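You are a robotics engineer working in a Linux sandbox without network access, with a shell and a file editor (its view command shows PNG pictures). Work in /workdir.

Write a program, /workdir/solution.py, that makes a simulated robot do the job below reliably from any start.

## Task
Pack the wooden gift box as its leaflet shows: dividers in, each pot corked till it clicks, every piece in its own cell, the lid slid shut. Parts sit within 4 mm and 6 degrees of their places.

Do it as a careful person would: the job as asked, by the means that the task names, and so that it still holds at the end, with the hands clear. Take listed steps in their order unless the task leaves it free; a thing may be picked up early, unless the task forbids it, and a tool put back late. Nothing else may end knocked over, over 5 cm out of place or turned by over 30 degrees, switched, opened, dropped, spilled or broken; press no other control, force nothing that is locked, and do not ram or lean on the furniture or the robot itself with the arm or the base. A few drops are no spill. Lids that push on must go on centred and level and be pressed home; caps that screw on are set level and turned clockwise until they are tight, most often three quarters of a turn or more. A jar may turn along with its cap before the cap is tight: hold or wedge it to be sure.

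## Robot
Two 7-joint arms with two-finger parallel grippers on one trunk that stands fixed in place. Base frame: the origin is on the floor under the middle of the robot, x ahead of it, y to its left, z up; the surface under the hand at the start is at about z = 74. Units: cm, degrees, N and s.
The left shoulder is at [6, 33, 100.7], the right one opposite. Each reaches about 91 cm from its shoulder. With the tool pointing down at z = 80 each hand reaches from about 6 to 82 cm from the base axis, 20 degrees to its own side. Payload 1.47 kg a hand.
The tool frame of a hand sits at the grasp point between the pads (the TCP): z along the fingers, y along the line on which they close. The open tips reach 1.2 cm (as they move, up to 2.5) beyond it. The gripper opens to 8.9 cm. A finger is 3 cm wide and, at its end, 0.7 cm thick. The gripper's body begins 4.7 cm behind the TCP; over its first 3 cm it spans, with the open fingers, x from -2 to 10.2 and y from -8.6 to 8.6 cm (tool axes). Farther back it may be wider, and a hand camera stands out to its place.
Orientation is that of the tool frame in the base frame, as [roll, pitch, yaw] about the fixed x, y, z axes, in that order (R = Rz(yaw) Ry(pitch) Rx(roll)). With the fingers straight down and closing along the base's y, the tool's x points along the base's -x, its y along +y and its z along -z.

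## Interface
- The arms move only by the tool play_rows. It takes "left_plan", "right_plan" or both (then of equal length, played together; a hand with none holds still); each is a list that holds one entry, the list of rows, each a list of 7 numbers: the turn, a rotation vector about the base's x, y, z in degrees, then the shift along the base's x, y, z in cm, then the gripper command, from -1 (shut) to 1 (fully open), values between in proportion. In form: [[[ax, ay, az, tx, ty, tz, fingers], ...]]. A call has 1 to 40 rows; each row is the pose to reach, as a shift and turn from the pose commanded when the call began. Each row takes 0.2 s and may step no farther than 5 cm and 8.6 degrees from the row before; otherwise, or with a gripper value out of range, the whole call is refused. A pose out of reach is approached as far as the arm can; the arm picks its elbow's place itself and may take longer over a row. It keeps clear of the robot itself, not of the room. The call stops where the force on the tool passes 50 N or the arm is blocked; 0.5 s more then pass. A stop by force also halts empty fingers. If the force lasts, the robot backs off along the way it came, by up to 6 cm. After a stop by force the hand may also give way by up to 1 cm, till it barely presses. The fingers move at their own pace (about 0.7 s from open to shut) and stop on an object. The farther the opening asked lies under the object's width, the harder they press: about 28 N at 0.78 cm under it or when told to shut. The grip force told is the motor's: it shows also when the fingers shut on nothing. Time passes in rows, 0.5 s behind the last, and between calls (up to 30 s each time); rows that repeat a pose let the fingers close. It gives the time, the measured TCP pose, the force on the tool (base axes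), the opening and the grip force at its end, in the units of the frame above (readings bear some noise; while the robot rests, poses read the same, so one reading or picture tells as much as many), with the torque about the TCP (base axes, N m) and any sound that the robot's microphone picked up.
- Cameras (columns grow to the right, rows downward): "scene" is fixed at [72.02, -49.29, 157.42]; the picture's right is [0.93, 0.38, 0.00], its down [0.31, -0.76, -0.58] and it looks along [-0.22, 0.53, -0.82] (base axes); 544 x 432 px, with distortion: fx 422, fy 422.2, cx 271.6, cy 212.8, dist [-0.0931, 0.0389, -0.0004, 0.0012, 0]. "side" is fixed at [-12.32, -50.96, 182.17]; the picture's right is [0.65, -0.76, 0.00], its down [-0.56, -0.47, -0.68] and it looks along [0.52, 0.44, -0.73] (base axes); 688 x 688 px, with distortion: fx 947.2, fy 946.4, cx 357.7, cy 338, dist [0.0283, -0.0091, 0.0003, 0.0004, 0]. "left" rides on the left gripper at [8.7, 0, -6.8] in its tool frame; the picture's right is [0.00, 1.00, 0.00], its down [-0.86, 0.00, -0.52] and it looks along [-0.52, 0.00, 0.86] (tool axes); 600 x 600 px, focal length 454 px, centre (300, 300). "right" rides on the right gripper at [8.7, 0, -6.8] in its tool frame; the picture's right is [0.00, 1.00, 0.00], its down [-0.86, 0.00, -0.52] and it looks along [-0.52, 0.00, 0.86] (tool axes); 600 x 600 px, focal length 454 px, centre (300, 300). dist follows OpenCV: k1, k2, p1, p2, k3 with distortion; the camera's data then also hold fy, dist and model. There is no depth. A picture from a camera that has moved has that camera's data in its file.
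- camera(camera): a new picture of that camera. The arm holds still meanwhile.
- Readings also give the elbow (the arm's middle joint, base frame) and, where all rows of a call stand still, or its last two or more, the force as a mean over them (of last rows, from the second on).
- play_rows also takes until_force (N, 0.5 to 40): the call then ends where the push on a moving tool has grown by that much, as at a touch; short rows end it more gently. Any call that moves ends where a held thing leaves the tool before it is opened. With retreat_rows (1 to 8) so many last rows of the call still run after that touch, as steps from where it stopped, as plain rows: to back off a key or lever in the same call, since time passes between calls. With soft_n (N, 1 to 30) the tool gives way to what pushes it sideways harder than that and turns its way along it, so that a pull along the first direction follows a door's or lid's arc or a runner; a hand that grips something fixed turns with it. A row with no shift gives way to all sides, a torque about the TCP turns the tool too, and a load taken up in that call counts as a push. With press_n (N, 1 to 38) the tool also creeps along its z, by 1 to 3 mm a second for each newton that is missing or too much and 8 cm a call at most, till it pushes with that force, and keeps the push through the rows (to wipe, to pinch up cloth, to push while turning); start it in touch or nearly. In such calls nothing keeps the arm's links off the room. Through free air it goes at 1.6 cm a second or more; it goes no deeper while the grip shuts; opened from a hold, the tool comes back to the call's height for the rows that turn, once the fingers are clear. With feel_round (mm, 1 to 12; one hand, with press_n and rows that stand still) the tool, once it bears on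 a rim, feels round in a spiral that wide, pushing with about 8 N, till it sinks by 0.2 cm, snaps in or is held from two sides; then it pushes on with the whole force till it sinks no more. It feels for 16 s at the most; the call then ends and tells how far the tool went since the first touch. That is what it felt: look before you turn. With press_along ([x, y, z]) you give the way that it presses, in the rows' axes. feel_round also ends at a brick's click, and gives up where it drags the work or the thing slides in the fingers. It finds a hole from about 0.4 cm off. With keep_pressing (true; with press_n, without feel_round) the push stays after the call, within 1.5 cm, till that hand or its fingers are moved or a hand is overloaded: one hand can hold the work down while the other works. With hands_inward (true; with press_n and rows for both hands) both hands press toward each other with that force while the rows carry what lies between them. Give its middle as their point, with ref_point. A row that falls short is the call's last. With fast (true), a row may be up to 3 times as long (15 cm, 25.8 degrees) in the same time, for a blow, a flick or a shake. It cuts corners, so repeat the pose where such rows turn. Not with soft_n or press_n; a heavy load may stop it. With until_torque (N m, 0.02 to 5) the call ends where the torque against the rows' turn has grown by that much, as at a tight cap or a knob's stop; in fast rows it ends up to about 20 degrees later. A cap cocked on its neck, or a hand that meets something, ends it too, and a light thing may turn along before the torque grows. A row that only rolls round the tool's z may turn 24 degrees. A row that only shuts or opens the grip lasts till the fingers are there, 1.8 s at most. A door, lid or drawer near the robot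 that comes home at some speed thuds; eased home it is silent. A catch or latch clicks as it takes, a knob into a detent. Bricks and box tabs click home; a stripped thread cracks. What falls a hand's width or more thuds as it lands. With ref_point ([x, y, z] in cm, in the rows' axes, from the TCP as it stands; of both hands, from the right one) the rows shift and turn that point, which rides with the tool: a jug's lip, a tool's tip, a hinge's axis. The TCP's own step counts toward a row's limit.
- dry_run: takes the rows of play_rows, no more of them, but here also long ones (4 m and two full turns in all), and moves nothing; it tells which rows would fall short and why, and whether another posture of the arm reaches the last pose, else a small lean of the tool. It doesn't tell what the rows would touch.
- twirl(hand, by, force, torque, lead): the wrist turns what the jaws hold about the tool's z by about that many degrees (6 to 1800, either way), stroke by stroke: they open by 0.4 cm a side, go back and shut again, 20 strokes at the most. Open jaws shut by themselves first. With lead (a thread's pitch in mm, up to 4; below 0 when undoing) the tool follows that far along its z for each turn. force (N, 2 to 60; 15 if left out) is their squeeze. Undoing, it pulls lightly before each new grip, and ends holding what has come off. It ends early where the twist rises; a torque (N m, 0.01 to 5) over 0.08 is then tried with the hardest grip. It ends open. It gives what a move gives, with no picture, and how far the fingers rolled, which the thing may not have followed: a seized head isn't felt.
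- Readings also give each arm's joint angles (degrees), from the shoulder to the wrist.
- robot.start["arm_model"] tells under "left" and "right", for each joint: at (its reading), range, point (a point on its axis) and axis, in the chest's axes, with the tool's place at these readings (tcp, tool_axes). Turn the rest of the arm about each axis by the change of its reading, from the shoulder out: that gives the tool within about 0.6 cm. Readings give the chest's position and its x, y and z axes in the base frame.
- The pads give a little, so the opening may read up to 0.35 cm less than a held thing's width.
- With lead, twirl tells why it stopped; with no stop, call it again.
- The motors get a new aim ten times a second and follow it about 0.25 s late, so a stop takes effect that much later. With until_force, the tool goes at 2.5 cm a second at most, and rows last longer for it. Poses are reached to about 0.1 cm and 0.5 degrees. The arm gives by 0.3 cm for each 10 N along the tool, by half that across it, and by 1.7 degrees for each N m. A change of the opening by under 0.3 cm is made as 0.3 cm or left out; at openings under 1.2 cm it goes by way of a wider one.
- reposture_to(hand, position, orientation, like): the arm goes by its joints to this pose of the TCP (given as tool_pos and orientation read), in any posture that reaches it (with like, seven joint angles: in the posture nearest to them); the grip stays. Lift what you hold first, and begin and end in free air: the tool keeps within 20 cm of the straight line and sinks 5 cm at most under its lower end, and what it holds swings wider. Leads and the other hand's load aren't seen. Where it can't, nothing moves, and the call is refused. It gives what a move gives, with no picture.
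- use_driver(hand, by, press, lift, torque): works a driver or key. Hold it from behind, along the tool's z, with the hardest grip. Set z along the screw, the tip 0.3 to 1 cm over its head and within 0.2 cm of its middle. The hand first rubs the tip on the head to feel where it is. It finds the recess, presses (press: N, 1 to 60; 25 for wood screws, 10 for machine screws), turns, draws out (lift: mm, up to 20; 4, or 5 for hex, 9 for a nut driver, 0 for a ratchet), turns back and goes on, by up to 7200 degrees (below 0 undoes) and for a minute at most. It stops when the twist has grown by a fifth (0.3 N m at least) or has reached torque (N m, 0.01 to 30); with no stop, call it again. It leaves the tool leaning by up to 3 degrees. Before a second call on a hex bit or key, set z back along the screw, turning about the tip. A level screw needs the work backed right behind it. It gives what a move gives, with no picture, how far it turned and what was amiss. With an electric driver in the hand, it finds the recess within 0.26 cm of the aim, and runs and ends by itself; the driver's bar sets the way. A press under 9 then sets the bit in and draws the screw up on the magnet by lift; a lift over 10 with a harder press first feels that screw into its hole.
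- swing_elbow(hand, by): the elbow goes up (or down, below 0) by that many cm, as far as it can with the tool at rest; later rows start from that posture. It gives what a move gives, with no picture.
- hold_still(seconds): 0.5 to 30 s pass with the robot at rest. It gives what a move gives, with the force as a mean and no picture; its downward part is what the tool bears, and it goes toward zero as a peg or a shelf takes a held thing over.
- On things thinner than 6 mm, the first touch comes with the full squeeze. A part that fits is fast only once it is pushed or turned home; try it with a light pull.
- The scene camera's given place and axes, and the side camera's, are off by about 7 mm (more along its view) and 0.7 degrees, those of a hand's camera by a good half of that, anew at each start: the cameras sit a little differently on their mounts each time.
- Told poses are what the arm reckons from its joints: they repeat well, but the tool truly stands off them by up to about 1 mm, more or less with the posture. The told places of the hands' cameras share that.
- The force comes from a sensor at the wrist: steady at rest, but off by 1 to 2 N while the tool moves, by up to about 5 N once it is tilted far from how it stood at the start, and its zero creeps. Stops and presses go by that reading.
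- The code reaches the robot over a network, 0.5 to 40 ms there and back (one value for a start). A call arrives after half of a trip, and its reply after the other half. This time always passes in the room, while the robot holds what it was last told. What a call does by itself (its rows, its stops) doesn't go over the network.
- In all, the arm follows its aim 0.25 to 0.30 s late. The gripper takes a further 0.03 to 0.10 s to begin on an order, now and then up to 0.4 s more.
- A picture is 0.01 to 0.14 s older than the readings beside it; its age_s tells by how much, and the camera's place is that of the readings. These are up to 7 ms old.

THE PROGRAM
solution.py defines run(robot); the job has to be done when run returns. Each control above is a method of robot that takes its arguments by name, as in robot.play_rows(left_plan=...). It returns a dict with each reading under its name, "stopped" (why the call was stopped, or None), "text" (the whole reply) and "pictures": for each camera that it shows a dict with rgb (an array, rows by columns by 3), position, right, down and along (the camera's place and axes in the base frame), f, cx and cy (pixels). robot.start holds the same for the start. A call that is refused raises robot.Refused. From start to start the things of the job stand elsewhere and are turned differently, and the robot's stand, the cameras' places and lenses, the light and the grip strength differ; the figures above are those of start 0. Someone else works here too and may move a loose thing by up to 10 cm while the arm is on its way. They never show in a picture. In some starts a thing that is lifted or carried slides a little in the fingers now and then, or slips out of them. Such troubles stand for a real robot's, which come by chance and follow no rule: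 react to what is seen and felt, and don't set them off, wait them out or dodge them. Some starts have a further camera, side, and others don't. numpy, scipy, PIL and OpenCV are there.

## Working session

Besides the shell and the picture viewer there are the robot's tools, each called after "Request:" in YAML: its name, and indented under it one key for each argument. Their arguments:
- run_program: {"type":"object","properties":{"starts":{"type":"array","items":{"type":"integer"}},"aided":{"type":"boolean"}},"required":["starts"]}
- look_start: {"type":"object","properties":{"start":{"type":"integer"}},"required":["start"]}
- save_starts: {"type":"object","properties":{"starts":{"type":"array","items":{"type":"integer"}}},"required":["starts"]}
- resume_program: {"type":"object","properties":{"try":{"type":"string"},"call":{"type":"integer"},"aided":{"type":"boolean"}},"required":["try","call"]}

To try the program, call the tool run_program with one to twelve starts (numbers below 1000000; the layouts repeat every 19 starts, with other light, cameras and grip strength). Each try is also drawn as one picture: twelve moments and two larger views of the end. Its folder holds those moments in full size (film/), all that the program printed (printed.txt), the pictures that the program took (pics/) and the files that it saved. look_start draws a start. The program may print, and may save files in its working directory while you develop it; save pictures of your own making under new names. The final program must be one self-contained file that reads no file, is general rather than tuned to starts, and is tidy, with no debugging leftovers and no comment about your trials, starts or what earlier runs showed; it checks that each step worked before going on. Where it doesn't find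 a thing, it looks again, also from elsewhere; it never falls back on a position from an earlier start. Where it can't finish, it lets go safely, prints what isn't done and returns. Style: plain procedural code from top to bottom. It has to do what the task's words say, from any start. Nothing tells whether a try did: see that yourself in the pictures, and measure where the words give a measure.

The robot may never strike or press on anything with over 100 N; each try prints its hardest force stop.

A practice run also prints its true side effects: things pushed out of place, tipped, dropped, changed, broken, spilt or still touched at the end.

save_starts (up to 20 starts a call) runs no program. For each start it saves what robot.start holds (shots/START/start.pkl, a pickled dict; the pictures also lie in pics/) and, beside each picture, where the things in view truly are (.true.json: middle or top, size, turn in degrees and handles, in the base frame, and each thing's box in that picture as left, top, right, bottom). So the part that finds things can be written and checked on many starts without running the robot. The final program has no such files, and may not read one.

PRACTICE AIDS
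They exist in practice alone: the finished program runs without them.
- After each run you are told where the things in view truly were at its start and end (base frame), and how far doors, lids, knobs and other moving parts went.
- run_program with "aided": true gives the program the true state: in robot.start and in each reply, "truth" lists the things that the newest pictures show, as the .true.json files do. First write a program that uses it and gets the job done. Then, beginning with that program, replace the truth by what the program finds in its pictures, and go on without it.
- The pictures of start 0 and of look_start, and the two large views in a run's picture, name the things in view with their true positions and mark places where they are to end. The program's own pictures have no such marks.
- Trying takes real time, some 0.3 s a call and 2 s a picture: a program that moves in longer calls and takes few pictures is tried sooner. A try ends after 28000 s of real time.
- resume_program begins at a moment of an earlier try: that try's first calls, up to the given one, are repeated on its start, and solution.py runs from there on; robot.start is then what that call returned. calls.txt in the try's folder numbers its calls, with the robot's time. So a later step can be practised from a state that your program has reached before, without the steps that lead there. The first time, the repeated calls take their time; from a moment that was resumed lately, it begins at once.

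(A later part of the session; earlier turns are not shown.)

```bash
cd /workdir && cat src/f_hand.py
```

```text
# ---------------------------------------------------------------- taking, carrying and setting down

# Room that is left under a load, as it may have slid down in the fingers.
SLIDE = 2.2


def grips(name, leans=(0,)):
    """The ways to hold a thing: tool poses in its own axes, each with the width between the fingers."""
    kind = name if name == 'lid' else kind_of(name)
    tips, width = GRIPS[kind]
    places = {'long': [(0, 0)], 'short': [(0, 0)], 'lid': [(HANDLE, 0)], 'box': [(0, 5.6), (0, -5.6)]}
    if kind == 'flat':
        half, leans = bounds(shape_of(name))[1][0], (0,)
        places[kind] = [(end * (half - inset), 0) for end in (1, -1) for inset in (2.4, 0.8)]
    yaws = (90, 270) if kind == 'lid' else (0, 180) if kind in places else range(0, 360, 10)
    ways = [(place, yaw, width) for place in places.get(kind, [(0, 0)]) for yaw in yaws]
    if kind == 'lid' and len(leans) > 1:
        ways += [((HANDLE, 0), yaw, 5.0) for yaw in (0, 180)]
    found = []
    for (place, yaw, width), lean in itertools.product(ways, leans):
        lowest = tips if not lean else max(0.3, tips - 0.7) + 1.45 * np.sin(np.radians(abs(lean)))
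        found.append((pointing_down((*place, lowest), yaw, lean) @ frame((0, 0, -tip(width))), width))
    return found


def turn_grips(name):
    """The ways to hold a round thing from any side, as it lies: the pads reach its axis but stay within its outline."""
    found, yaws, leans = [], range(0, 360, 15), range(-165, 181, 15)
    for (width, low, high), yaw, lean in itertools.product(BANDS[kind_of(name)], yaws, leans):
        sin, cos = abs(np.sin(np.radians(lean))), abs(np.cos(np.radians(lean)))
        if low if abs(lean) <= 90 else high:
            depth = np.sign(lean) * min(0.8 * sin, width / 2 - 0.25 - 1.45 * cos)
            height = low + 1.45 * sin if abs(lean) <= 90 else high - 1.45 * sin
            grip = frame(yaw=yaw) @ pointing_down((depth, 0, height), 0, lean) @ frame((0, 0, -tip(width)))
            found.append((grip, width))
    return [(grip, width) for grip, width in found if is_level(pose_of(name) @ grip)]


def is_level(tool):
    """Whether the hand comes from above and its fingers close about level."""
    return tilt(tool) > 114 and abs(tool[2, 1]) < 0.3


def is_in_box(tool):
    return 'box' in STATE['things'] and within('box', tool[:3, 3] + 2.3 * tool[:3, 2])


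def opening_for(width, tool):
    """How wide the fingers open to get round this width."""
    extra = 1.3 if width < 1.7 else 0.9 if is_in_box(tool) else 1.1 if width == DIVIDER_HEIGHT else 2.0
    return width and min(OPEN, width + extra)


def clearance(hand, tool, width, maps):
    """The room that the opened hand has at this pose; below 0 it touches something or is out of reach."""
    points = hand_points(opening_for(width, tool))
    closing = lattice((-1.5, 0, 1.5), (-width / 2 - 0.1, width / 2 + 0.1), [tip(width)])
    return room(maps, apply(tool, np.vstack([points, closing]))) if reaches(hand, tool) else -np.inf


def is_hidden(tool, point, maps):
    """Whether something stands between the point and the camera of a hand at this pose."""
    return overlap(maps[2], np.linspace(apply(tool, (8.7, 0, -6.8)), point, 30)).max() > 0


def rank(hand, tool, width, maps):
    """How good this pose is for the opened hand: its room, less for a blocked view, a lean or a strained arm."""
    clear = clearance(hand, tool, width, maps)
    if clear <= 0:
        return clear
    clear -= 0.6 * is_hidden(tool, apply(tool, (0, 0, 1.5)), maps)
    ease = min(abs(wrap(wrist_roll(hand, tool))), 100) / 300 + min(slack(hand, tool), 8) / 24
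    return clear / (1 + (180 - tilt(tool)) / 25) + 0.1 * ease


def best_grip(hand, name, ways=None):
    """The best of the ways to hold the thing where it is, as (rank, tool pose in its axes, width)."""
    maps = obstacles(name)
    ranked = [(rank(hand, pose_of(name) @ grip, width, maps), grip, width)
              for grip, width in (grips(name) if ways is None else ways)]
    return max(ranked, key=lambda entry: entry[0], default=(-np.inf, None, None))


def least_room(name):
    """The room that the hand needs at a thing: it may graze in the box, and needs a margin once it has missed."""
    if is_in_box(pose_of(name) @ pointing_down((0, 0, 2), 0)):
        return -0.3
    return 1.2 if name == STATE['missed'] else -0.06


def open_grips(name):
    """The ways in which a free hand gets at the thing, leaning or not, as (rank, hand, grip, width), the best first."""
    maps, pose, least = obstacles(name), pose_of(name), least_room(name)
    ways = [(rank(hand, pose @ grip, width, maps), hand, grip, width)
            for hand in free_hands() for grip, width in grips(name, (0, -18, -32))
            if clearance(hand, pose @ grip, width, maps) > least]
    return sorted(ways, key=lambda way: -way[0])


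def travel(hand, target):
    """Up as far as the way needs, across, and down to the target."""
    start, load = tool_pose(hand), STATE['held'].get(hand)
    if not load and (distance(start, target) > 12 or len(line(hand, start, target)) > 8):
        swing_to(hand, raised(target, HIGH))
        return go(hand, target)
    points = hand_points(width_of(hand))
    if load:
        points = np.vstack([points, apply(inverse(load['grip']), body_points(SHAPES[load['shape']])) + (0, 0, 1.2)])
    maps, plans = np.maximum(obstacles()[3:4], 1.0), []
    middle = (start[:3, 3] + target[:3, 3]) / 2
    for pull in (0, 8, 16):
        inward = from_shoulder(hand, middle) * pull / np.linalg.norm(from_shoulder(hand, middle))
        turns = [shifted(pose, (*(middle[:2] - inward - pose[:2, 3]), 0)) for pose in (start, target) if pull]
        stops = [start, *turns, target]
        way = [pose for a, b in zip(stops, stops[1:]) for pose in line(hand, a, b, 1.0)]
        height = max(pose[2, 3] + max(0, overlap(maps, apply(pose, points)).max()) for pose in [start] + way)
        if all(slack(hand, raised(pose, height)) > -1.2 for pose in way):
            plans.append((height + pull / 4, height, stops))
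    if not plans:
        raise Trouble(f'there is no free way for the {hand} hand')
    _, height, stops = min(plans, key=lambda plan: plan[0])
    stops = [start] + [raised(pose, height) for pose in stops]
    way = [pose for a, b in zip(stops, stops[1:]) for pose in line(hand, a, b, 2.0 if load else 4.0)]
    if play(hand, way + way[-1:]):
        raise Trouble(f'the {hand} hand was stopped on its way')
    go(hand, target)


def check_place(views, name, span=1.2, least=0.42):
    """Note the pose that a thing has in these views. Returns by how much that has changed."""
    old = pose_of(name)
    views = views if name == 'box' or old[2, 3] > TABLE + 6 else past_others(views, solids(name)[0].mean(axis=0), name)
    pose, score = fit(views, shape_of(name), old, on_table(span, 0 if stands_round(name) else 3 * span))
    if score < least:
        raise doubt(name, f'the {name} is not where it was')
    STATE['things'][name]['pose'] = pose
    step = step_between(old, pose)
    return np.linalg.norm(step[3:]) + abs(step[2]) / 8


def hover_over(hand, name, pose_for, least=0.42):
    """Go to the pose that belongs to the thing's pose, and follow the thing until it is seen to stay put."""
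    for _ in range(5):
        travel(hand, pose_for(pose_of(name)))
        if check_place([look(hand)], name, least=least) < 0.35:
            return go(hand, pose_for(pose_of(name)))
    raise doubt(name, f'the {name} does not stay put')


def look_aslant(hand, name, hover):
    """A divider is edge-on to the camera of the hand that takes it, so it is measured with the hand turned."""
    views = []
    for pose in (pose_of(name) @ hover @ frame((0, 0, -3), turn) for turn in (45, -45)):
        if reaches(hand, pose):
            travel(hand, raised(pose, TABLE + 13))
            views.append(look(hand))
    check_place(views, name, 0.6, 0.3)
    travel(hand, pose_of(name) @ hover)


def reach_for(hand, name, grip, width):
    """Bring the open fingers round the thing, looking at it on the way where the camera can see it."""
    tool, top = pose_of(name) @ grip, heights(shape_of(name), pose_of(name))[1]
    in_box = name not in ('box', 'lid') and is_in_box(tool)
    top = max(top, BOX_TOP - 1.5) if in_box else top
    clear = TABLE + top + (3.0 if name in ('lid', 'box') else 2.2) - apply(tool, (0, 0, tip(width)))[2]
    hover = grip @ frame((0, 0, clear / tool[2, 2]))
    upright = stands_round(name) and tilt(pose_of(name)) < 0.1 and not in_box
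    maps, pads = obstacles(name), apply(tool, (0, 0, 1.5))
    rise(hand, TABLE + top + 4)
    set_fingers(hand, opening_for(width, tool))
    if in_box or tilt(pose_of(name)) > 0.1 or upright and is_hidden(pose_of(name) @ hover, pads, maps):
        travel(hand, pose_of(name) @ hover)
    elif kind_of(name) in LENGTH:
        look_aslant(hand, name, hover)
    else:
        hover_over(hand, name, lambda pose: pose @ hover)
    if feel(hand, pose_of(name) @ grip, stride=0.5) > (0.85 if in_box else 0.4):
        raise doubt(name, f'the fingers met something on the way down to the {name}')
    if kind_of(name) == 'flat':
        feel(hand, tool_pose(hand) @ frame((0, 0, 0.6)), 4, 0.2)
    if upright and not is_hidden(tool, pads, maps) and check_place([look(hand)], name, 0.8, 0.3) > 0.5:
        raise doubt(name, f'the {name} is not between the fingers')


def take(hand, name, grip, width):
    """Grip the thing in the given way, and note how it sits in the hand."""
    park(other(hand))
    STATE['missed'] = name
    reach_for(hand, name, grip, width)
    set_fingers(hand, 0)
    if abs(width_of(hand) - width) > min(0.3, width / 2):
        raise doubt(name, f'the fingers did not close on the {name}')
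    STATE['missed'] = None
    seat, planned = inverse(tool_pose(hand)) @ pose_of(name), inverse(grip)
    seat[1, 3] = planned[1, 3]
    if not stands_round(name):
        seat[:3, :3] = planned[:3, :3]
    STATE['held'][hand] = {'name': name, 'shape': STATE['things'].pop(name)['shape'], 'grip': inverse(seat),
                           'width': width_of(hand)}


def holding_at(hand, pose):
    """The tool pose that puts the held thing at this pose."""
    return pose @ STATE['held'][hand]['grip']


def load_pose(hand):
    return tool_pose(hand) @ inverse(STATE['held'][hand]['grip'])


def reseat(hand, rest):
    """Touch the held thing down on a level rest. If it has slid in the fingers, grip it anew as it stands there."""
    load, target = STATE['held'][hand], holding_at(hand, rest)
    for _ in range(4):
        early = feel(hand, shifted(target, -0.5 * UP), 10, 0.2) - 0.5
        if not -0.3 < early < SLIDE:
            break
        if early < 0.17:
            return rise(hand, target[2, 3] + 1.2, 0.6)
        set_fingers(hand, max(1.3, load['width'] + 0.8))
        go(hand, target, 0.4)
        set_fingers(hand, 0)
        rise(hand, target[2, 3] + SLIDE, 0.6)
    raise Trouble(f"the {load['name']} does not sit right in the fingers")


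def let_go(hand, by=1.6):
    """Open the fingers by so much and draw them straight back."""
    pose, place, load = tool_pose(hand), load_pose(hand), STATE['held'].pop(hand)
    put(load['name'], load['shape'], place)
    set_fingers(hand, min(OPEN, load['width'] + by))
    play(hand, line(hand, pose, pose @ frame((0, 0, -5.5)), 1.5))


def set_down(hand, pose):
    """Carry the held thing to this pose on the table and leave it there."""
    name = STATE['held'][hand]['name']
    travel(hand, holding_at(hand, shifted(pose, SLIDE * UP)))
    if feel(hand, holding_at(hand, shifted(pose, -0.3 * UP)), 5, 0.2) > SLIDE:
        raise Trouble(f'the {name} met something before it reached the table')
    let_go(hand)
    STATE['things'][name]['pose'] = pose


def resting_pose(shape, near, maps, hand, grip, width, slope, next_grips=()):
    """A place at which this hand can leave a round thing on its foot (slope 0), side (90) or head (180), or None.

    The hand must also have room there for the next grips.
    """
    spin = (90 if slope == 90 and grip[2, 0] < 0 else 270) - heading(grip[:3, 1])
    rest = frame(pitch=slope) @ frame(-middle_of(SHAPES[shape]), spin)
    rest = shifted(rest, -(heights(SHAPES[shape], rest)[0] + TABLE) * UP)
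    if not is_level(rest @ grip) or apply(rest @ grip, hand_points(width))[:, 2].min() < 0.1:
        return None
    places = list(free_places(shape, near, maps[0] > 0, 2.5))[:400]
    for least, place, turn in itertools.product((3, 1), places, (0, 35, -35, 70, -70, 100, -100, 145, -145)):
        place = frame(place[:3, 3], heading(from_shoulder(hand, place[:3, 3])) + turn)
        tools = [place @ tool for tool in (rest @ grip, *next_grips)]
        if all(reaches(hand, tool, 3) and clearance(hand, tool, width, maps) > least for tool in tools):
            return place @ rest


def set_aside(hand):
    """Put what the hand holds on the nearest free place. A round thing that it cannot stand there is laid down."""
    load, maps = STATE['held'][hand], obstacles()
    near = load_pose(hand)
    near[:2, 3] = 50, 12 * SIDE[hand]
    park(other(hand))
    for pose in free_places(load['shape'], near, maps[0] > 0, 2.0):
        if reaches(hand, holding_at(hand, pose), 3) and rank(hand, holding_at(hand, pose), load['width'], maps) > 3:
            return set_down(hand, pose)
    for slope in (0, 90, 180) if load['shape'] in ROUND else ():
        pose = resting_pose(load['shape'], near, maps, hand, load['grip'], load['width'], slope)
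        if pose is not None:
            return set_down(hand, pose)
    raise Trouble(f"there is no free place for the {load['name']}")


def shift_thing(name, suits, reserved=False):
    """Move a thing, with whichever hand reaches it, to the nearest free place that suits."""
    maps, ways = obstacles(name), open_grips(name)
    if not ways:
        raise draw_clear(name, grips(name))
    ways = [way for way in ways if way[0] > min(ways[0][0] - 1, 1)]
    for pose in free_places(known(name)['shape'], pose_of(name), (maps[0] > 0) | reserved, 2.0):
        if suits(pose, maps):
            for _, hand, grip, width in ways:
                if rank(hand, pose @ grip, width, maps) > 1:
                    take(hand, name, grip, width)
                    return set_down(hand, pose)
    raise Trouble(f'there is no way to move the {name} to a better place')


def within_grasp(hands, ways):
    """A test for places at which one of the hands can take a thing easily in one of the ways."""
    return lambda pose, maps: any(reaches(hand, pose @ grip, 3) and rank(hand, pose @ grip, width, maps) > 2
                                  for hand in hands for grip, width in ways[::1 + len(ways) // 10])


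def bring_near(name, hand, ways=None):
    """See to it that this hand can take the thing in one of the ways. Returns the best way."""
    ways = grips(name) if ways is None else ways
    if best_grip(hand, name, ways)[0] < max(0, least_room(name)):
        shift_thing(name, within_grasp([hand], ways))
    return best_grip(hand, name, ways)[1:]


def loose_things(*without):
    """The cells of each thing that could be moved out of the way."""
    return {name: footprints([name]) > 0 for name in STATE['things']
            if name not in ('box', 'stand', *DIVIDERS, *without)}


def ways_out(name, ways):
    """Shifts that take a thing past all that is fixed to where it can be gripped, the best first.

    Each comes with the cells that it needs and the loose things there.
    """
    loose = {thing: cells for thing, cells in loose_things(name).items() if open_grips(thing)}
    outline = apply(pose_of(name), body_points(shape_of(name))) + 0.2 * UP
    maps, found = obstacles(name, *loose), []
    space = ndimage.distance_transform_edt(maps[0] < max(0, heights(shape_of(name), pose_of(name))[0]) + 0.3) * CELL
    for length, yaw in itertools.product((3, 5, 8, 12, 16, 21), range(0, 360, 15)):
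        shift = apply(frame(yaw=yaw), (length, 0, 0))
        hits = [(overlap(maps[0], outline + shift * part / 8) > 0).sum() for part in range(9)]
        if max(hits) <= hits[0] + 1:
            tools = [(shifted(pose_of(name) @ grip, shift), width) for grip, width in ways[::1 + len(ways) // 20]]
            clear, tool, width = max(((clearance(hand, *way, maps), *way) for hand in SIDE for way in tools),
                                     key=lambda entry: entry[0])
            fingers = apply(tool, hand_points(width + 2)[:48]) if clear > 0 else outline
            cells = (footprint(np.vstack([outline, outline + shift])) > 0) | (footprint(fingers) > 0)
            cells = cv2.dilate(cells.astype(np.uint8), disc(1)) > 0
            names = [thing for thing in loose if (cells & loose[thing]).any()]
            merit = 4 * (clear > 1) + values_at(space, outline + shift).clip(0, 7).mean() / 2 - len(names) - length / 10
            found.append((merit, shift, cells, names))
    return [way[1:] for way in sorted(found, key=lambda way: -way[0])]


def draw_clear(name, ways):
    """Bear on a thing that the fingers cannot get round, and draw it clear. Returns the trouble to raise."""
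    STATE['missed'] = None
    ends = [0] if known(name)['shape'] in ROUND else np.linspace(-1, 1, 5) * (bounds(shape_of(name))[1][0] - 1.5)
    touches = [(hand, pointing_down(spot, yaw, lean) @ frame((-lean / 18, 0, -tip(0))))
               for spot in apply(pose_of(name), middle_of(shape_of(name)) + lattice(ends, [0], [0]))
               for hand in free_hands() for yaw in range(0, 360, 15) for lean in (0, -20)]
    for shift, cells, names in ways_out(name, ways)[:30]:
        maps = obstacles(name, *names)
        ranked = [(min(rank(hand, shifted(tool, shift * part / 4), 0, maps) for part in range(5)), hand, tool)
                  for hand, tool in touches if clearance(hand, tool, 0, maps) > 0]
        ranked = [(min(merit, 3) - 2 * tool[2, 3] - 20 * tool[2, 2], hand, tool)
                  for merit, hand, tool in ranked if merit > 0]
        if ranked:
            _, hand, tool = max(ranked, key=lambda entry: entry[0])
            for thing in names:
                shift_thing(thing, within_grasp(SIDE, grips(thing)), cells)
            park(other(hand))
            set_fingers(hand, 0)
            travel(hand, shifted(tool, 4 * UP))
            feel(hand, shifted(tool, -0.5 * UP), 4, 0.3)
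            start = tool_pose(hand)
            way = [start] * 4 + line(hand, start, shifted(start, shift), 1.1)
            play(hand, way, press_n=7, press_along=[0, 0, -1], until_force=18)
            STATE['things'][name]['pose'] = shifted(pose_of(name), shift)
            return doubt(name, f'the {name} had to be drawn clear')
    return doubt(name, f'the fingers cannot get at the {name}')


def plan_turn(name):
    """The hand, grip, width and resting pose that bring a fallen round thing nearest to its foot, or None."""
    maps, least = obstacles(name), least_room(name)
    ways = [(clearance(hand, pose_of(name) @ grip, width, maps), hand, grip, width)
            for hand in free_hands() for grip, width in turn_grips(name)]
    by_lean = {(hand, width, *grip[2, :3].round(2)): (clear, hand, grip, width)
               for clear, hand, grip, width in sorted(ways, key=lambda way: way[0]) if clear > least}
    leaning = [pointing_down((reach, 0, 3.1), 180, 30) for reach in (0.5, 3.5)]
    stages = ((0, 0, ()), (1.5, 90, leaning), (2.5, 90, ()), (3, 180, leaning))
    ways = [(cost - min(clear, 3) - clear / 9, *way, *stage) for clear, *way in by_lean.values()
            for cost, *stage in stages]
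    for _, hand, grip, width, slope, next_grips in sorted(ways, key=lambda way: way[0]):
        near = (pose_of(name) + frame((46, 20 * SIDE[hand], TABLE))) / 2
        pose = resting_pose(known(name)['shape'], near, maps, hand, grip, width, slope, next_grips)
        if pose is not None:
            return hand, grip, width, pose


def stand_up(name):
    """Bring a round thing that has fallen over back onto its foot, in stages where the hand cannot lean enough."""
    for _ in range(5):
        if tilt(pose_of(name)) < 1:
            return
        plan = plan_turn(name)
        if not plan:
            raise draw_clear(name, turn_grips(name))
        hand, grip, width, pose = plan
        take(hand, name, grip, width)
        set_down(hand, pose)
        point = apply(pose, middle_of(shape_of(name)))
        trouble = doubt(name, f'the {name} is not where it was put')
        if not note_tumbled(name, point):
            raise trouble
    raise Trouble(f'the {name} could not be stood up')


def hand_over(giver):
    """Pass a divider, held by its edges, to the other hand, which takes it by its faces. Both hands lean outwards."""
    taker, load = other(giver), STATE['held'][giver]
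    kind, by_edges = load['shape'].split()[0], inverse(LAID) @ load['grip']
    middle = frame((44, 0, HIGH), roll=-45 * SIDE[taker]) @ frame((0, 0, -DIVIDER_HEIGHT / 2))
    pose = min((middle, middle @ frame(yaw=180)), key=lambda pose: (pose @ by_edges)[2, 2])
    tips, width = GRIPS[kind]
    place = (-2.1 * np.sign(by_edges[0, 3]) * (kind == 'short'), 0, tips + tip(width))
    by_faces = max((pointing_down(place, yaw) for yaw in (0, 180)), key=lambda grip: (pose @ grip)[0, 0])
    swing_to(giver, pose @ by_edges)
    go(giver, pose @ by_edges)
    set_fingers(taker, width + 2.0)
    swing_to(taker, pose @ by_faces @ frame((0, 0, -8)))
    go(taker, tool_pose(giver) @ inverse(by_edges) @ by_faces)
    set_fingers(taker, 0)
    if abs(width_of(taker) - width) > width / 2:
        raise Trouble(f"the {taker} hand did not get hold of the {load['name']}")
    let_go(giver)
    del STATE['things'][load['name']]
    STATE['held'][taker] = {**load, 'shape': kind, 'grip': by_faces, 'width': width_of(taker)}
    park(giver)
    swing_to(taker, pointing_down((44, 8 * SIDE[taker], HIGH + 3), 180))
```

```bash
cd /workdir && cat src/e_world.py
```

```text
# ---------------------------------------------------------------- looking at the table

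def snap(hand):
    return STATE['robot'].camera(camera=hand)['pictures'][hand], tool_pose(hand), width_of(hand)


def view_of(hand, shot, margin=4):
    """The view in a shot, with the fingers and what they hold blanked out."""
    view, load = make_view(*shot, STATE['lens'][hand]), STATE['held'].get(hand)
    blank_fingers(view, margin)
    if load and load['name'] == 'lid':
        pose = view['tool'] @ inverse(load['grip'])
        for xs, ys in (((-8.4, -7.5), (-5.5, 5.5)), ((5.9, 8.4), (-5.5, 5.5)),
                       ((-8.4, 8.4), (4.5, 5.5)), ((-8.4, 8.4), (-5.5, -4.5))):
            blank(view, apply(pose, block(xs, ys, (-0.6, 0.35))), 3)
        blank(view, apply(pose, SHAPES['lid']['parts'][1][0]))
    elif load:
        blank_shape(view, SHAPES[load['shape']], view['tool'] @ inverse(load['grip']), 10)
    return view


def look(hand):
    return view_of(hand, snap(hand))


def tour(hand, poses):
    """A shot from each of these high poses."""
    park(other(hand))
    shots = []
    for pose in poses:
        with contextlib.suppress(Trouble):
            swing_to(hand, pose)
        if hand in free_hands():
            STATE['opening'][hand] = OPEN
        play(hand, [tool_pose(hand)])
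        shots.append(snap(hand))
    return shots


def overview_poses(hand, shift):
    """Poses at which the camera looks straight down on this hand's half of the table."""
    places = np.array([(41, 32), (61, 31), (61, 7), (41, 8)]) + shift
    return [pointing_down((x, y * SIDE[hand], TABLE + 33), 180, -31) for x, y in places]


def poses_round(hand, point, height=21):
    """Poses that show a point from four sides, as near to it as the arm reaches."""
    away = from_shoulder(hand, point)
    place = point[:2] - away / np.linalg.norm(away) * max(2, np.linalg.norm(away) - 63)
    return [pointing_down((*place, TABLE + height), heading(away) + roll) for roll in (30, 110, 190, 280)]


def views_from(hand, poses):
    return [view_of(hand, shot) for shot in tour(hand, poses)]


def overview(shift=(0, 0)):
    return [view for hand in SIDE for view in views_from(hand, overview_poses(hand, shift))]


def calibrate_cameras():
    """Find the box, and from four sides of it the true mounts of both cameras. Returns all views taken."""
    for shift in ((0, 0), (3, -4), (-5, 5)):
        shots = {}
        for hand in SIDE:
            shots[hand] = tour(hand, overview_poses(hand, shift))
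            STATE['lens'][hand] = {'mount': np.eye(4), 'table': table_colour([shot[0] for shot in shots[hand]])}
        found = find([view_of(hand, shot, 25) for hand in SIDE for shot in shots[hand]], 'box')
        shares = []
        for hand in ('right', 'left') if found else ():
            box = found[0][0]
            shots[hand] += tour(hand, poses_round(hand, box[:3, 3]))
            views = [view_of(hand, shot, 25) for shot in shots[hand]]
            views = best_views(views[:4], SHAPES['box'], box, 2) + views[4:]
            mount, box, met = max((calibrate(views, box @ frame(yaw=flip)) for flip in (0, 180)), key=lambda c: c[2])
            STATE['lens'][hand]['mount'] = mount
            shares.append(met)
        if shares and min(shares) > 0.5:
            STATE['calibrated'] = True
            return [view_of(hand, shot) for hand in SIDE for shot in shots[hand]]
    raise Trouble('the box was not seen well enough to set up the cameras')


def put(name, shape, pose):
    STATE['things'][name] = {'shape': shape, 'pose': pose}


def known(name):
    if name not in STATE['things']:
        raise Trouble(f'the {name} was not found')
    return STATE['things'][name]


def pose_of(name):
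    return known(name)['pose']


def shape_of(name):
    return SHAPES[known(name)['shape']]


def kind_of(name):
    return known(name)['shape'].split()[-1]


def stands_round(name):
    """Whether the thing is round and stands on one of its ends, so that its turn does not matter."""
    return STATE['things'][name]['shape'] in ROUND and abs(pose_of(name)[2, 2]) > 0.999


def doubt(name, why):
    """Forget the place of a thing, so that it is looked for closely. Returns the trouble to raise."""
    if name != 'box':
        STATE['last'][name] = STATE['things'].pop(name)['pose'][:3, 3]
    return Trouble(why)


def solids(name):
    """The convex bodies of a thing; those of the box are its floor, its walls and what is packed in it."""
    bodies = BOX_WALLS + STATE['contents'] if name == 'box' else [points for points, _ in shape_of(name)['parts']]
    return [apply(pose_of(name), points) for points in bodies]


def within(name, point):
    low, high = bounds(shape_of(name))
    return (abs(apply(inverse(pose_of(name)), point) - (low + high) / 2) < (high - low) / 2 + 0.01).all()


def wanted():
    """The names and shapes of all that should lie about: what is neither packed nor held nor set in a pot."""
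    shapes = {'box': 'box', 'stand': 'rack', **{name: name.split()[-2] for name in DIVIDERS}, 'lid': 'lid',
              **{name: name.replace(' pot', ' corked') if name in STATE['corked'] else name for name in CELLS},
              **{f'cork {k + 1}': 'cork' for k in range(len(POTS))}}
    gone = [*STATE['packed'], *STATE['corked'].values(), *(load['name'] for load in STATE['held'].values())]
    return {name: shape for name, shape in shapes.items() if name not in gone}


def missing():
    return [name for name in wanted() if name not in STATE['things']]


def copies(views):
    return [{**view, 'shown': view['shown'].copy()} for view in views]


def note_best(name, found):
    """Note the first of these fits that is good and does not lie within another thing."""
    for pose, score in found:
        if score > 0.45 and not any(within(thing, pose[:3, 3] + 0.2 * UP) for thing in STATE['things']):
            return put(name, wanted()[name], pose)


def note_large_things(views, former):
    """Note the box, the lid, and the rack, which is fixed and at first holds the dividers."""
    if 'box' in missing():
        note_best('box', find(views, 'box', 3, [former['box']['pose']] if 'box' in former else []))
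    if missing() == ['lid'] and all(name in STATE['packed'] for name in CELLS):
        pose, score = lid_in_grooves(views)
        if score > 0.4:
            put('lid', 'lid', pose)
    for view in views if 'box' in STATE['things'] else ():
        blank_shape(view, SHAPES['box'], pose_of('box'), 3)
    if 'stand' in missing():
        note_best('stand', find(views, 'rack', 8))
        for name, y in SLOTS.items() if 'stand' in STATE['things'] else ():
            put('stand', 'stand', pose_of('stand'))
            put(name, wanted()[name], pose_of('stand') @ frame((0, y, 0.4)))
    if 'lid' in missing():
        note_best('lid', find(views, 'lid'))


def lid_in_grooves(views):
    """The best fit of the lid anywhere along the grooves."""
    box, shape = pose_of('box'), SHAPES['lid']
    near, along = best_views(views, shape, box), np.r_[0, 0, 0, box[:3, 0]][None]
    return max((fit(near, shape, box @ frame((x, 0, BOX_SILL)), along) for x in np.arange(0.5, LID_OUT, 1.5)),
               key=lambda found: found[1])


def note_round_things(views, former):
    """Note the round things: at first wherever they stand, later only those that are still where they were."""
    fits = {}
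    for name in [name for name in missing() if wanted()[name] in ROUND]:
        shape = wanted()[name]
        if not former:
            fits[shape] = fits.get(shape) or find(views, shape, 12 if shape == 'cork' else 3)
            note_best(name, fits[shape])
        elif name in former:
            near = best_views(views, SHAPES[shape], former[name]['pose'])
            note_best(name, [judge(near, SHAPES[shape], former[name]['pose'], on_table(0.5))])
            STATE['last'][name] = former[name]['pose'][:3, 3]


def past_others(views, point, own=None):
    """The views with all that stands in front of the point blanked out, but for the thing that is looked at."""
    views = copies(views)
    for view, name in itertools.product(views, STATE['things']):
        for points in solids(name) if name != own else ():
            blank_front(view, points, point)
    return views


def nearest_hand(point):
    """The hand that is to look at a point: the nearest of the free ones that get there, else the nearest of all."""
    ranges = {hand: np.linalg.norm(from_shoulder(hand, point)) for hand in SIDE}
    return min([hand for hand in free_hands() if ranges[hand] < 68] or SIDE, key=ranges.get)


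def look_closely(point):
    """Views of a place from four sides."""
    hand = nearest_hand(point)
    return past_others(views_from(hand, poses_round(hand, point, HIGH - TABLE)), point)


def without_known(views, *shown):
    """The views with all known things blanked out, but for the named ones."""
    views = copies(views)
    for view, name in itertools.product(views, STATE['things']):
        if name not in shown:
            blank_shape(view, shape_of(name), pose_of(name))
    return views


def note_tumbled(name, point):
    """Look closely for a round thing that lies anyhow near the point. Returns whether it is there."""
    shape = SHAPES[wanted()[name]]
    pose, score = fit_tumbled(look_closely(point), shape, point, axis_turns())
    others = [points.mean(axis=0) for thing in STATE['things'] for points in solids(thing)]
    if score > 0.48 and all(np.linalg.norm(apply(pose, middle_of(shape)) - place) > 1.2 for place in others):
        put(name, wanted()[name], settled(shape, pose))
    return name in STATE['things']


def note_in_box(name):
    """Look for a round thing in the box. A glossy pot mirrors the wood there, so in a cell its edges have to do."""
    shape, box = SHAPES[wanted()[name]], pose_of('box')
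    views = views_from(nearest_hand(box[:3, 3]), poses_round(nearest_hand(box[:3, 3]), box[:3, 3]))
    cells = [box @ frame((*CELLS[piece], BOX_FLOOR)) for piece in CELLS if piece not in STATE['packed']]
    fits = [fit(past_others(views, cell[:3, 3] + 3 * UP), shape, cell, on_table(0.4)) for cell in cells]
    pose, score = max(fits, key=lambda found: found[1], default=(None, 0))
    points = blobs(without_known(views, 'box'), shape['parts'][0][1], 12)
    points = [point for point in points if distance(frame(point), box) < 13 and not any(
        np.linalg.norm(apply(box, (*CELLS[piece], 0))[:2] - point[:2]) < 1.5 and point[2] < TABLE + 6
        for piece in CELLS if piece in STATE['packed'])]
    if any(note_tumbled(name, point) for point in points[:2]):
        return True
    if score > 0.27:
        put(name, wanted()[name], pose)
    return name in STATE['things']


def seek_round(views, name):
    """Try the places where the colour of a round thing shows, and the box; first those near where it was lost."""
    colour, lost_at = SHAPES[wanted()[name]]['parts'][0][1], STATE['last'].get(name)
    open_pots = [thing for thing in STATE['things'] if colour == 'cork' and kind_of(thing) == 'pot']
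    places = [(point, False) for point in blobs(without_known(views, *open_pots), colour, 4)]
    places += [(pose_of('box')[:3, 3], True)] if 'box' in STATE['things'] else []
    if lost_at is not None:
        places.sort(key=lambda place: np.linalg.norm((place[0] - lost_at)[:2]))
    for point, boxed in places:
        if note_in_box(name) if boxed else note_tumbled(name, point):
            return


def note_divider(views, name, pose):
    """Note a divider that was measured as a flat plate: by its notches which way round it is, and if it stands."""
    kind = wanted()[name]
    ways = [pose @ frame((0, 0, 0.15)) @ turn @ frame((0, 0, -0.15)) for turn in (frame(), frame(roll=180))]
    pose = max(ways, key=lambda way: notch_contrast(views, kind, way @ LAID))
    if tilt(pose @ LAID) < 20:
        put(name, kind, levelled(kind, pose @ LAID))
    else:
        pose = pose if pose[2, 2] > 0 else pose @ frame((0, 0, 0.3), pitch=180)
        put(name, kind + ' flat', levelled(kind + ' flat', pose))


def rough_poses(views, name, shape, count):
    """Where the lid or a divider may lie, at any height, and where a divider may stand on its edge."""
    standing = candidates(without_known(views), wanted()[name], count) if name in DIVIDERS else []
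    return raised_candidates(without_known(views, 'box', 'stand'), shape, count) + [
        pose for pose, merit in standing if merit > 0.45]


def fits_near(views, name, shape, point):
    """Fits of a divider or the lid to what shows near the point; it may lie on other things or lean on them."""
    if name == 'lid':
        slopes = lattice((0, 180), (0, -17, 17, -34, 34), (0, -22, 22, -44, 44))
    else:
        slopes = lattice([0], (0, -14, 14, -30, 30, -48, 48), range(0, 180, 20))
        views = copies(views)
        for view, points in itertools.product(views, STATE['contents']):
            blank(view, apply(pose_of('box'), points), 2)
    roughs = [pose for pose in rough_poses(views, name, shape, 8) if distance(pose, frame(point)) < 11][:3]
    if name in SLOTS and 'stand' in STATE['things'] and distance(pose_of('stand'), frame(point)) < 9:
        roughs.append(pose_of('stand') @ frame((0, SLOTS[name], 2)))
    return [fit_tumbled(views, SHAPES[shape], apply(rough, middle_of(SHAPES[shape])),
                        [frame(yaw=heading(rough[:3, 0])) @ frame((0, 0, 0), *slope) for slope in slopes])
            for rough in roughs]


def seek_flat(views, name, least):
    """Look closely for a divider or the lid where its colour shows and at the box and the rack, nearest first.

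    Far from where it was lost, it has to fit better.
    """
    shape, found = 'lid' if name == 'lid' else wanted()[name] + ' flat', []
    places = [pose[:3, 3] for pose in rough_poses(views, name, shape, 4)]
    places += [pose_of(thing)[:3, 3] + 3 * UP for thing in STATE['things'] if thing in ('box', 'stand')]
    ranges = [np.linalg.norm((place - STATE['last'].get(name, place))[:2]) for place in places]
    for k in np.argsort(ranges, kind='stable'):
        doubtful = 0.2 * (ranges[k] > 35)
        if all(score < 0.64 - doubtful for _, score, _ in found):
            near = look_closely(places[k])
            found += [(pose, score - doubtful, near) for pose, score in fits_near(near, name, shape, places[k])]
    pose, score, near = max(found, key=lambda entry: entry[1], default=(None, 0, None))
    if score > least and name == 'lid':
        put(name, shape, levelled(shape, pose))
    elif score > least:
        note_divider(near, name, pose)


def note_clutter(views):
    """A height map of all else: what is not bare table counts as 5 cm high, and what stands at its back slopes up.

    Patches that lie wholly beside known things are their shadows. Before the table's edge there is room for the
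    hands, but none to put things.
    """
    bare, seen = from_above(views, 'table', 0)
    apart = cv2.dilate(footprints(STATE['things']), disc(9)) == 0
    clutter = (bare <= 0.3 * seen) & ((seen > 0) | apart)
    clutter = cv2.morphologyEx(clutter.astype(np.uint8), cv2.MORPH_OPEN, disc(1))
    clutter = ndimage.binary_propagation((clutter > 0) & apart, mask=clutter > 0).astype(np.uint8)
    behind = clutter[::-1].cumsum(axis=0)[::-1] / np.arange(len(clutter), 0, -1)[:, None]
    back = ((behind > 0.9) & (clutter > 0) & (seen > 0)).astype(np.uint8)
    back = cv2.morphologyEx(back, cv2.MORPH_OPEN, np.ones((3, 20), np.uint8))
    slope = cv2.dilate(np.minimum(1.4 * CELL * back.cumsum(axis=0), 27), np.ones((1, 5), np.uint8))
    STATE['clutter'] = np.maximum(5.0 * clutter, slope).astype(np.float32)
    STATE['clutter'][:np.argmax((clutter == 0).mean(axis=1) > 0.4) + 1] = 0.01


def survey():
    """Note where everything is; where something is missing, look from close by and from other places as well."""
    views, former = overview() if STATE['calibrated'] else calibrate_cameras(), STATE['things']
    STATE['things'] = {name: former[name] for name in ('stand', *DIVIDERS) if name in former}
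    for shift in ((4, -8), (-7, 8), None):
        rest = copies(views)
        note_large_things(rest, former)
        note_round_things(rest, former)
        for name in missing() if former or shift is None else ():
            if wanted()[name] in ROUND:
                seek_round(views, name)
            elif name not in ('box', 'stand'):
                seek_flat(views, name, 0.52 if shift else 0.42)
        if not missing() or shift is None:
            break
        views += overview(shift)
    note_clutter(without_known(views))


# ---------------------------------------------------------------- free room

# Pairs of a margin to the sides, in cells of the grid, and one to the top.
MARGINS = ((0, 0.1), (1, 0.25), (2, 0.5), (3, 0.9), (5, 1.4))


def footprint(points):
    """The height of the convex body round these points, on the grid."""
    layer = np.zeros(GRID.shape[:2], np.float32)
    corners = ((points[:, :2] - GRID[0, 0])[:, ::-1] / CELL * 16).round().astype(np.int32)
    return cv2.fillConvexPoly(layer, cv2.convexHull(corners), float(points[:, 2].max() - TABLE), shift=4)


def footprints(names):
    """A height map of these things."""
    layers = [footprint(points) for name in names for points in solids(name)]
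    return np.max([np.zeros(GRID.shape[:2], np.float32), *layers], axis=0)


def obstacles(*without):
    """Height maps of all but the named things, grown sideways and upwards by each of the margins."""
    tops = np.maximum(STATE['clutter'], footprints(name for name in STATE['things'] if name not in without))
    grown = [cv2.dilate(tops, disc(cells)) for cells, _ in MARGINS]
    return np.array([layer + over * (layer > 0) for layer, (_, over) in zip(grown, MARGINS)])


def values_at(maps, points):
    i, j = np.clip(((points[:, :2] - GRID[0, 0]) / CELL).round().astype(int), 0, np.array(GRID.shape[:2]) - 1).T
    return maps[..., i, j]


def overlap(maps, points):
    """For each margin, how far each point lies under the map."""
    return values_at(maps, points) - (points[:, 2] - TABLE)


def room(maps, points):
    """How clear the points are: above 0 they touch nothing, and each further 1 is a wider margin kept."""
    hit = (overlap(maps, points) > 0).mean(axis=1)
    return (hit == 0).sum() - hit.mean()


def hand_points(opening):
    """Points on the lower and outer sides of the gripper and its camera, in the tool's axes."""
    rungs = ((0, 0), (0, 2.0), (0, 4.0), (0.7, 0), (1.4, 0.75), (1.9, 3.2), (3.0, 4.6), (4.2, 6.0))
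    fingers = [(x, side * (opening / 2 + out), tip(opening) - back)
               for x in (-1.5, 0, 1.5) for side in (1, -1) for out, back in rungs]
    return np.vstack([fingers, lattice(np.linspace(-2, 10.2, 10), np.linspace(-5, 5, 9), [-4.7]),
                      lattice(np.linspace(-4, 11.5, 7), np.linspace(-5.5, 5.5, 5), [-7.7, -11, -14]),
                      lattice((-4.5, 0, 4.5), (-4.5, 0, 4.5), (-17, -20, -23, -26))])


def body_points(shape):
    low, high = bounds(shape)
    return lattice(*(np.linspace(low[k], high[k], int((high[k] - low[k]) / 1.2) + 2) for k in (0, 1)),
                   (low[2], high[2]))


def free_places(shape, pose, blocked, margin):
    """Poses on the table at which the shape is clear of the blocked cells by the margin, nearest to the pose first."""
    corners, turn, places = body_points(SHAPES[shape]), heading(pose[:3, 0]), []
    size = int((np.hypot(corners[:, 0], corners[:, 1]).max() + margin) / CELL) + 2
    for yaw in [turn] if shape in ROUND else range(0, 360, 15):
        shadow = np.zeros((2 * size + 1, 2 * size + 1), np.uint8)
        outline = (apply(frame(yaw=yaw), corners)[:, 1::-1] / CELL + size).round().astype(np.int32)
        cv2.fillConvexPoly(shadow, cv2.convexHull(outline), 1)
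        shadow = cv2.dilate(shadow, disc(round(margin / CELL))).astype(np.float32)
        for x, y in GRID[::4, ::4][cv2.filter2D(blocked.astype(np.float32), -1, shadow)[::4, ::4] < 0.5]:
            places.append((np.hypot(x - pose[0, 3], y - pose[1, 3]) + abs(wrap(yaw - turn)) / 12, x, y, yaw))
    return (frame((x, y, TABLE), yaw) for _, x, y, yaw in sorted(places))
```

```bash
cd /workdir && cp -r src tmp/src_final_b && cat mk.sh tmp/inject.py build.py ed.py lg.sh src/x_dev.py; cat dev.py
```

```text
#!/bin/bash
# mk.sh "kinds" p rowmin rowmax seed  -> dev build with injected drops
echo "KINDS='$1'.split(); P_DROP=$2; ROWS=($3,$4); SEED='$5'" > /workdir/tmp/inj_cfg.py
cd /workdir && python3 build.py tmp/inj_cfg.py tmp/inject.py $6

# ======== injected drops (dev only)
import random
_INJ = {'kinds': KINDS, 'p': P_DROP, 'done': [], 'rows': None}
_take = take
def take(hand, name, grip, width):
    _take(hand, name, grip, width)
    _INJ.setdefault('rng', random.Random(str(STATE['robot'].start['right_tool_pos']) + str(STATE['robot'].start['left_tool_pos']) + SEED + str(STATE['lens']['left']['table'])))
    rng = _INJ['rng']; kind = STATE['held'][hand]['shape'].split()[-1]
    _INJ['rows'] = None
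    if kind in _INJ['kinds'] and _INJ['done'].count(name) < 1 and rng.random() < (0.85 if kind == 'lid' else _INJ['p']):
        _INJ['rows'] = rng.randint(*ROWS); _INJ['name'] = name
_play = play
def play(hand, poses, **options):
    if _INJ['rows'] is not None and hand in STATE['held']:
        if len(poses) <= _INJ['rows'] or len(poses) > 24 and _INJ['rows'] >= 20:
            _INJ['rows'] -= min(len(poses), _INJ['rows'])
        else:
            k, _INJ['rows'] = _INJ['rows'], None; _INJ['done'].append(_INJ['name']); base = tool_pose(hand)
            g = 2 * (STATE['held'][hand]['width'] + 1.0) / OPEN - 1
            rows = [[*map(float, step_between(base, p)), float(g if k <= i < k + 5 else -1)] for i, p in enumerate((poses + poses[-1:] * 10)[:k + 10])]
            _log('INJECT', _INJ['name'], 'row', k, _s(poses[k] @ inverse(STATE['held'][hand]['grip'])))
            r = call('play_rows', **{hand + '_plan': [rows]})
            _play(hand, [tool_pose(hand)] * 3)
            return True
    return _play(hand, poses, **options)
import glob, sys, re
s = ''.join(open(f).read() for f in sorted(glob.glob('/workdir/src/[a-w]_*.py')))
s = re.sub(r'\n{4,}', '\n\n\n', s).rstrip() + '\n'
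if 'final' not in sys.argv:
    have = lambda names: [n for n in names.split() if f'def {n}(' in s]
    s += f"\nDEV_ENTER = {have('take set_down shift_thing fit_divider fit_piece fit_lid cork press_cork let_go set_aside survey travel check_box hover_over recover reseat plan_drag hold_box_down look_anew note_tumbled note_in_box seek_flat note_divider right_divider lift_out hand_over draw_clear start_lid')}\nDEV_LEAVE = {have('calibrate feel check_place lid_in_grooves resting_pose')}\n" + open('/workdir/src/x_dev.py').read()
    for f in sys.argv[1:]: s += open(f).read()
compile(s, 'solution.py', 'exec'); open('/workdir/solution.py', 'w').write(s); print(len(s.splitlines()), 'lines')
def sub(f,a,b,n=1):
    f='/workdir/src/'+f if '/' not in f else f
    s=open(f).read(); assert s.count(a)==n,(f,a,s.count(a)); open(f,'w').write(s.replace(a,b))
#!/bin/bash
# lg.sh RUN FROMREGEX NLINES [all]
f=/workdir/runs/$1/log.txt
if [ "$4" = all ]; then sed -n "/$2/,\$p" $f | head -$3 | sed -e 's/  */ /g' -e 's/ j \[[^]]*\]//' -e "s/{'until_force': \([0-9]*\)}/uf\1/" -e 's/, / /g' | cut -c1-200
else sed -n "/$2/,\$p" $f | grep -v -e ' \. [0-9]' -e travel -e hover_over -e check_place -e let_go | head -$3 | sed -e 's/  */ /g' | cut -c1-180; fi


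# ======== development logging (not part of the final program)
import pickle, time, traceback, copy, builtins
np.set_printoptions(precision=2, suppress=True, linewidth=250)
_LOG = open('log.txt', 'w'); _N = {'pic': 0, 'depth': 0, 'truth': []}
def _log(*a):
    _LOG.write(f"{STATE['reply']['time']:6.1f} " + '  ' * _N['depth'] + ' '.join(map(str, a)) + '\n'); _LOG.flush()
def _s(x):
    if isinstance(x, np.ndarray) and x.shape == (4, 4): return f"[{x[0,3]:.2f} {x[1,3]:.2f} {x[2,3]:.2f} y{heading(x[:3,1])-90:.1f} t{np.degrees(np.arccos(min(1,abs(x[2,2])))):.1f}]"
    if isinstance(x, (float, np.floating)): return f'{x:.2f}'
    if isinstance(x, tuple): return '(' + ' '.join(_s(k) for k in x) + ')'
    if isinstance(x, (str, int, bool)) or x is None: return str(x)
    if isinstance(x, list) and all(isinstance(k, str) for k in x): return str(x)
    return '.'
def _wrap(name, enter=True):
    f = globals()[name]
    def g(*a, **k):
        if enter: _log(name, *[_s(x) for x in a]); _N['depth'] += 1
        try: r = f(*a, **k)
        except Trouble as e:
            if not hasattr(e, 'logged'): _log('TROUBLE', e); e.logged = 1
            raise
        finally: _N['depth'] -= enter
        if not enter: _log(name, *[_s(x) for x in a], '->', _s(r))
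        return r
    globals()[name] = g
for _n in DEV_ENTER: _wrap(_n)
for _n in DEV_LEAVE: _wrap(_n, False)
_call = call
def call(control, **k):
    r = _call(control, **k); _N['calls'] = _N.get('calls', 0) + 1
    h = k.get('hand') or ('left' if 'left_plan' in k else 'right'); opt = {a: b for a, b in k.items() if a in ('until_force', 'press_n', 'soft_n')}
    _log('.', _N['calls'], control[:4], h[0], len(k[h + '_plan'][0]) if h + '_plan' in k else '', opt or '', _s(tool_pose(h)), 'w', width_of(h), 'F', r[h + '_wrist_force'], 'M', r[h + '_moment'], 'j', [round(r[h + '_joint angles'][i]) for i in (2, 4, 6)], (r['stopped'] or '')[:60], 'HEARD ' + str(r['heard']) if r.get('heard') else '')
    return r
def snap(hand):
    r = STATE['robot'].camera(camera=hand); _N['calls'] = _N.get('calls', 0) + 1
    shot = r['pictures'][hand], tool_pose(hand), width_of(hand); _N['pic'] += 1; _N['truth'] = r.get('truth') or []
    pickle.dump({'hand': hand, 'shot': ({**shot[0], 'rgb': cv2.imencode('.png', shot[0]['rgb'])[1]}, *shot[1:]), 'truth': _N['truth'], 'state': {k: v for k, v in STATE.items() if k not in ('robot', 'reply', 'clutter')}}, open(f"v{_N['pic']:03d}.pkl", 'wb'))
    _log('pic', _N['pic'], hand)
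    if hand in STATE['held'] and _N['truth']:
        p = load_pose(hand); c = apply(p, np.mean(bounds(SHAPES[STATE['held'][hand]['shape']]), axis=0))
        t = min(_N['truth'], key=lambda t: np.linalg.norm(t['centre'] - c))
        _log('HELD', t['name'], (t['centre'] - c) @ tool_pose(hand)[:3, :3], 'tilt', t.get('tilt'), 'yaw', round(wrap(t.get('yaw', 0) - heading(p[:3, 0])), 1))
    return shot
_fit = fit
def fit(views, shape, pose, freedom):
    r = _fit(views, shape, pose, freedom)
    if not _N.get('quiet'):
        name = [k for k in SHAPES if SHAPES[k] is shape]; c = apply(r[0], np.mean(bounds(shape), axis=0))
        t = min(_N['truth'], key=lambda t: np.linalg.norm(t['centre'] - c), default=None)
        _log('fit', name, _s(r), 'moved', step_between(pose, r[0])[2:], *(('err', c - t['centre'], round(wrap(heading(r[0][:3, 0]) - t.get('yaw', 0)), 1)) if t else ()))
    return r
_fit_tumbled = fit_tumbled
def fit_tumbled(views, shape, point, turns):
    r = _fit_tumbled(views, shape, point, turns); c = apply(r[0], np.mean(bounds(shape), axis=0))
    t = min(_N['truth'], key=lambda t: np.linalg.norm(t['centre'] - c), default=None)
    _log('TUMBLED at', point, 'score', round(r[1], 2), 'tilt', round(tilt(r[0])), 'c', c, *(('true', t['name'], t.get('tilt'), 'err', c - t['centre']) if t else ()))
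    return r
_lig = lid_in_grooves
def lid_in_grooves(views):
    _N['quiet'] = 1; r = _lig(views); _N['quiet'] = 0; return r
_judge = judge
def judge(*a):
    q = _N.get('quiet'); _N['quiet'] = 1; r = _judge(*a); _N['quiet'] = q; return r
_find = find
def find(views, name, *a):
    _N['quiet'] = 1; r = _find(views, name, *a); _N['quiet'] = 0
    r and _log('find', name, *[f'({p[0,3]:.1f} {p[1,3]:.1f} {heading(p[:3,0]):.0f}) {s:.2f}' for p, s in r[:6 if name == 'cork' else 2]])
    return r
_note_clutter = note_clutter
def note_clutter(views):
    _log('THINGS', *[f"{n}:{t['pose'][0,3]:.0f},{t['pose'][1,3]:.0f},{t['pose'][2,3]-74:.1f},t{tilt(t['pose']):.0f}" for n, t in STATE['things'].items()], 'MISSING', missing())
    _note_clutter(views); pickle.dump({k: v for k, v in STATE.items() if k != 'robot'}, open(f"s{_N['pic']:03d}.pkl", 'wb'))
_run = run
def run(robot):
    t = time.process_time()
    try: _run(robot)
    except Exception: _log(traceback.format_exc()); print(traceback.format_exc()[-600:])
    _log('END cpu', time.process_time() - t)
    if robot.start.get('truth'): _verdict(robot)
def _verdict(robot):
    T = {}
    for cam in ('scene', 'side', 'left', 'right'):
        try: r = robot.camera(camera=cam)
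        except Exception: continue
        for t in r.get('truth') or []: T[t['name'], tuple(t['centre'])] = t
    T = list(T.values()); pickle.dump(T, open('end.pkl', 'wb')); bad = []; worst = 0
    b = [t for t in T if t['name'] == 'gift box']
    if not b: return print('VERDICT box unseen')
    B = frame((*b[0]['centre'][:2], TABLE), b[0]['yaw'])
    want = [('long divider', 0, 0, 2.3, 0), ('short divider', 2.65, 0, 2.3, 90), ('short divider', -2.65, 0, 2.3, 90), ('sliding lid', 0.2, 0, 7.65, 0), ('brass burner', 0, -2.65, 3.4, None), ('match holder', 0, 2.65, 3.4, None)]
    for n, (x, y) in CELLS.items():
        if 'pot' in n: want += [(n, 5.3 * np.sign(x), y, 2.8, None), ('cork', 5.3 * np.sign(x), y, 5.4, None)]
    for n, x, y, z, yaw in want:
        c = [(apply(inverse(B), t['centre']) - (x, y, z), t) for t in T if t['name'] == n]
        if not c: bad.append(n + ' unseen'); continue
        e, t = min(c, key=lambda c: np.linalg.norm(c[0])); worst = max(worst, np.linalg.norm(e))
        _log('end', n, e, t['tilt'])
        if np.linalg.norm(e) > 0.4 or abs(e[2]) > 0.16 or t['tilt'] > 3 or (yaw is not None and abs(wrap(2 * (t['yaw'] - b[0]['yaw'] - yaw))) > 8): bad.append(f"{n} {e} tilt {t['tilt']}")
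    msg = f"VERDICT {'BAD ' + '; '.join(bad[:3]) + f' ({len(bad)})' if bad else 'ok'} worst {worst:.2f}"; _log(msg); print(msg)
import glob, pickle, sys, time
from PIL import Image
for _f in sorted(glob.glob('/workdir/src/[a-w]_*.py')): exec(compile(open(_f).read(), _f, 'exec'))
np.set_printoptions(precision=2, suppress=True, linewidth=170)
STATE.update(refused=[], missed=None)
RUNS = sorted(glob.glob('/workdir/runs/007*') + glob.glob('/workdir/runs/008*'))
def raw(run, h, n):
    d = pickle.load(open(f'{run}/{h[0].upper()}{n}.pkl', 'rb')); r = d['read']; o = r[h + '_orientation']
    return d['pic'], frame(r[h + '_tool_pos'], o[2], o[1], o[0]), r[h + '_grip_width'], d['truth']
def tpose(t): return frame((*t['centre'][:2], t['foot_top_z'][0]), t.get('yaw', 0))
def overlay(view, items, scale=1, crop=None):
    im = (255 * (view['rgb'] / 22000).clip(0, 1) ** .7).astype(np.uint8); im[view['shown'] < 128] //= 2
    im = cv2.resize(im, None, fx=scale, fy=scale, interpolation=cv2.INTER_CUBIC)
    for shape, pose, *c in items:
        s, n = edge_points(view, shape, pose)
        for p in (project(view, apply(pose, s)) + .5) * scale - .5:
            if abs(p).max() < 5000: cv2.circle(im, (int(p[0] * 16), int(p[1] * 16)), 16, c[0] if c else (0, 255, 255), -1, cv2.LINE_AA, 4)
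    return im
def tile(ims, out, cols=3):
    h = max(i.shape[0] for i in ims); w = max(i.shape[1] for i in ims)
    W = np.zeros(((len(ims) + cols - 1) // cols * h, cols * w, 3), np.uint8)
    for k, i in enumerate(ims): W[k // cols * h:k // cols * h + i.shape[0], k % cols * w:k % cols * w + i.shape[1]] = i
    Image.fromarray(W).save(out)
def vload(run, n):
    d = pickle.load(open(f'/workdir/runs/{run}/v{n:03d}.pkl', 'rb')); p, tool, w = d['shot']
    d['shot'] = ({**p, 'rgb': cv2.imdecode(p['rgb'], 1)}, tool, w); STATE.update({'held': {}, **d['state']}); return d
def vview(run, n, load=True):
    d = vload(run, n); v = view_of(d['hand'], d['shot'])
    return v
```

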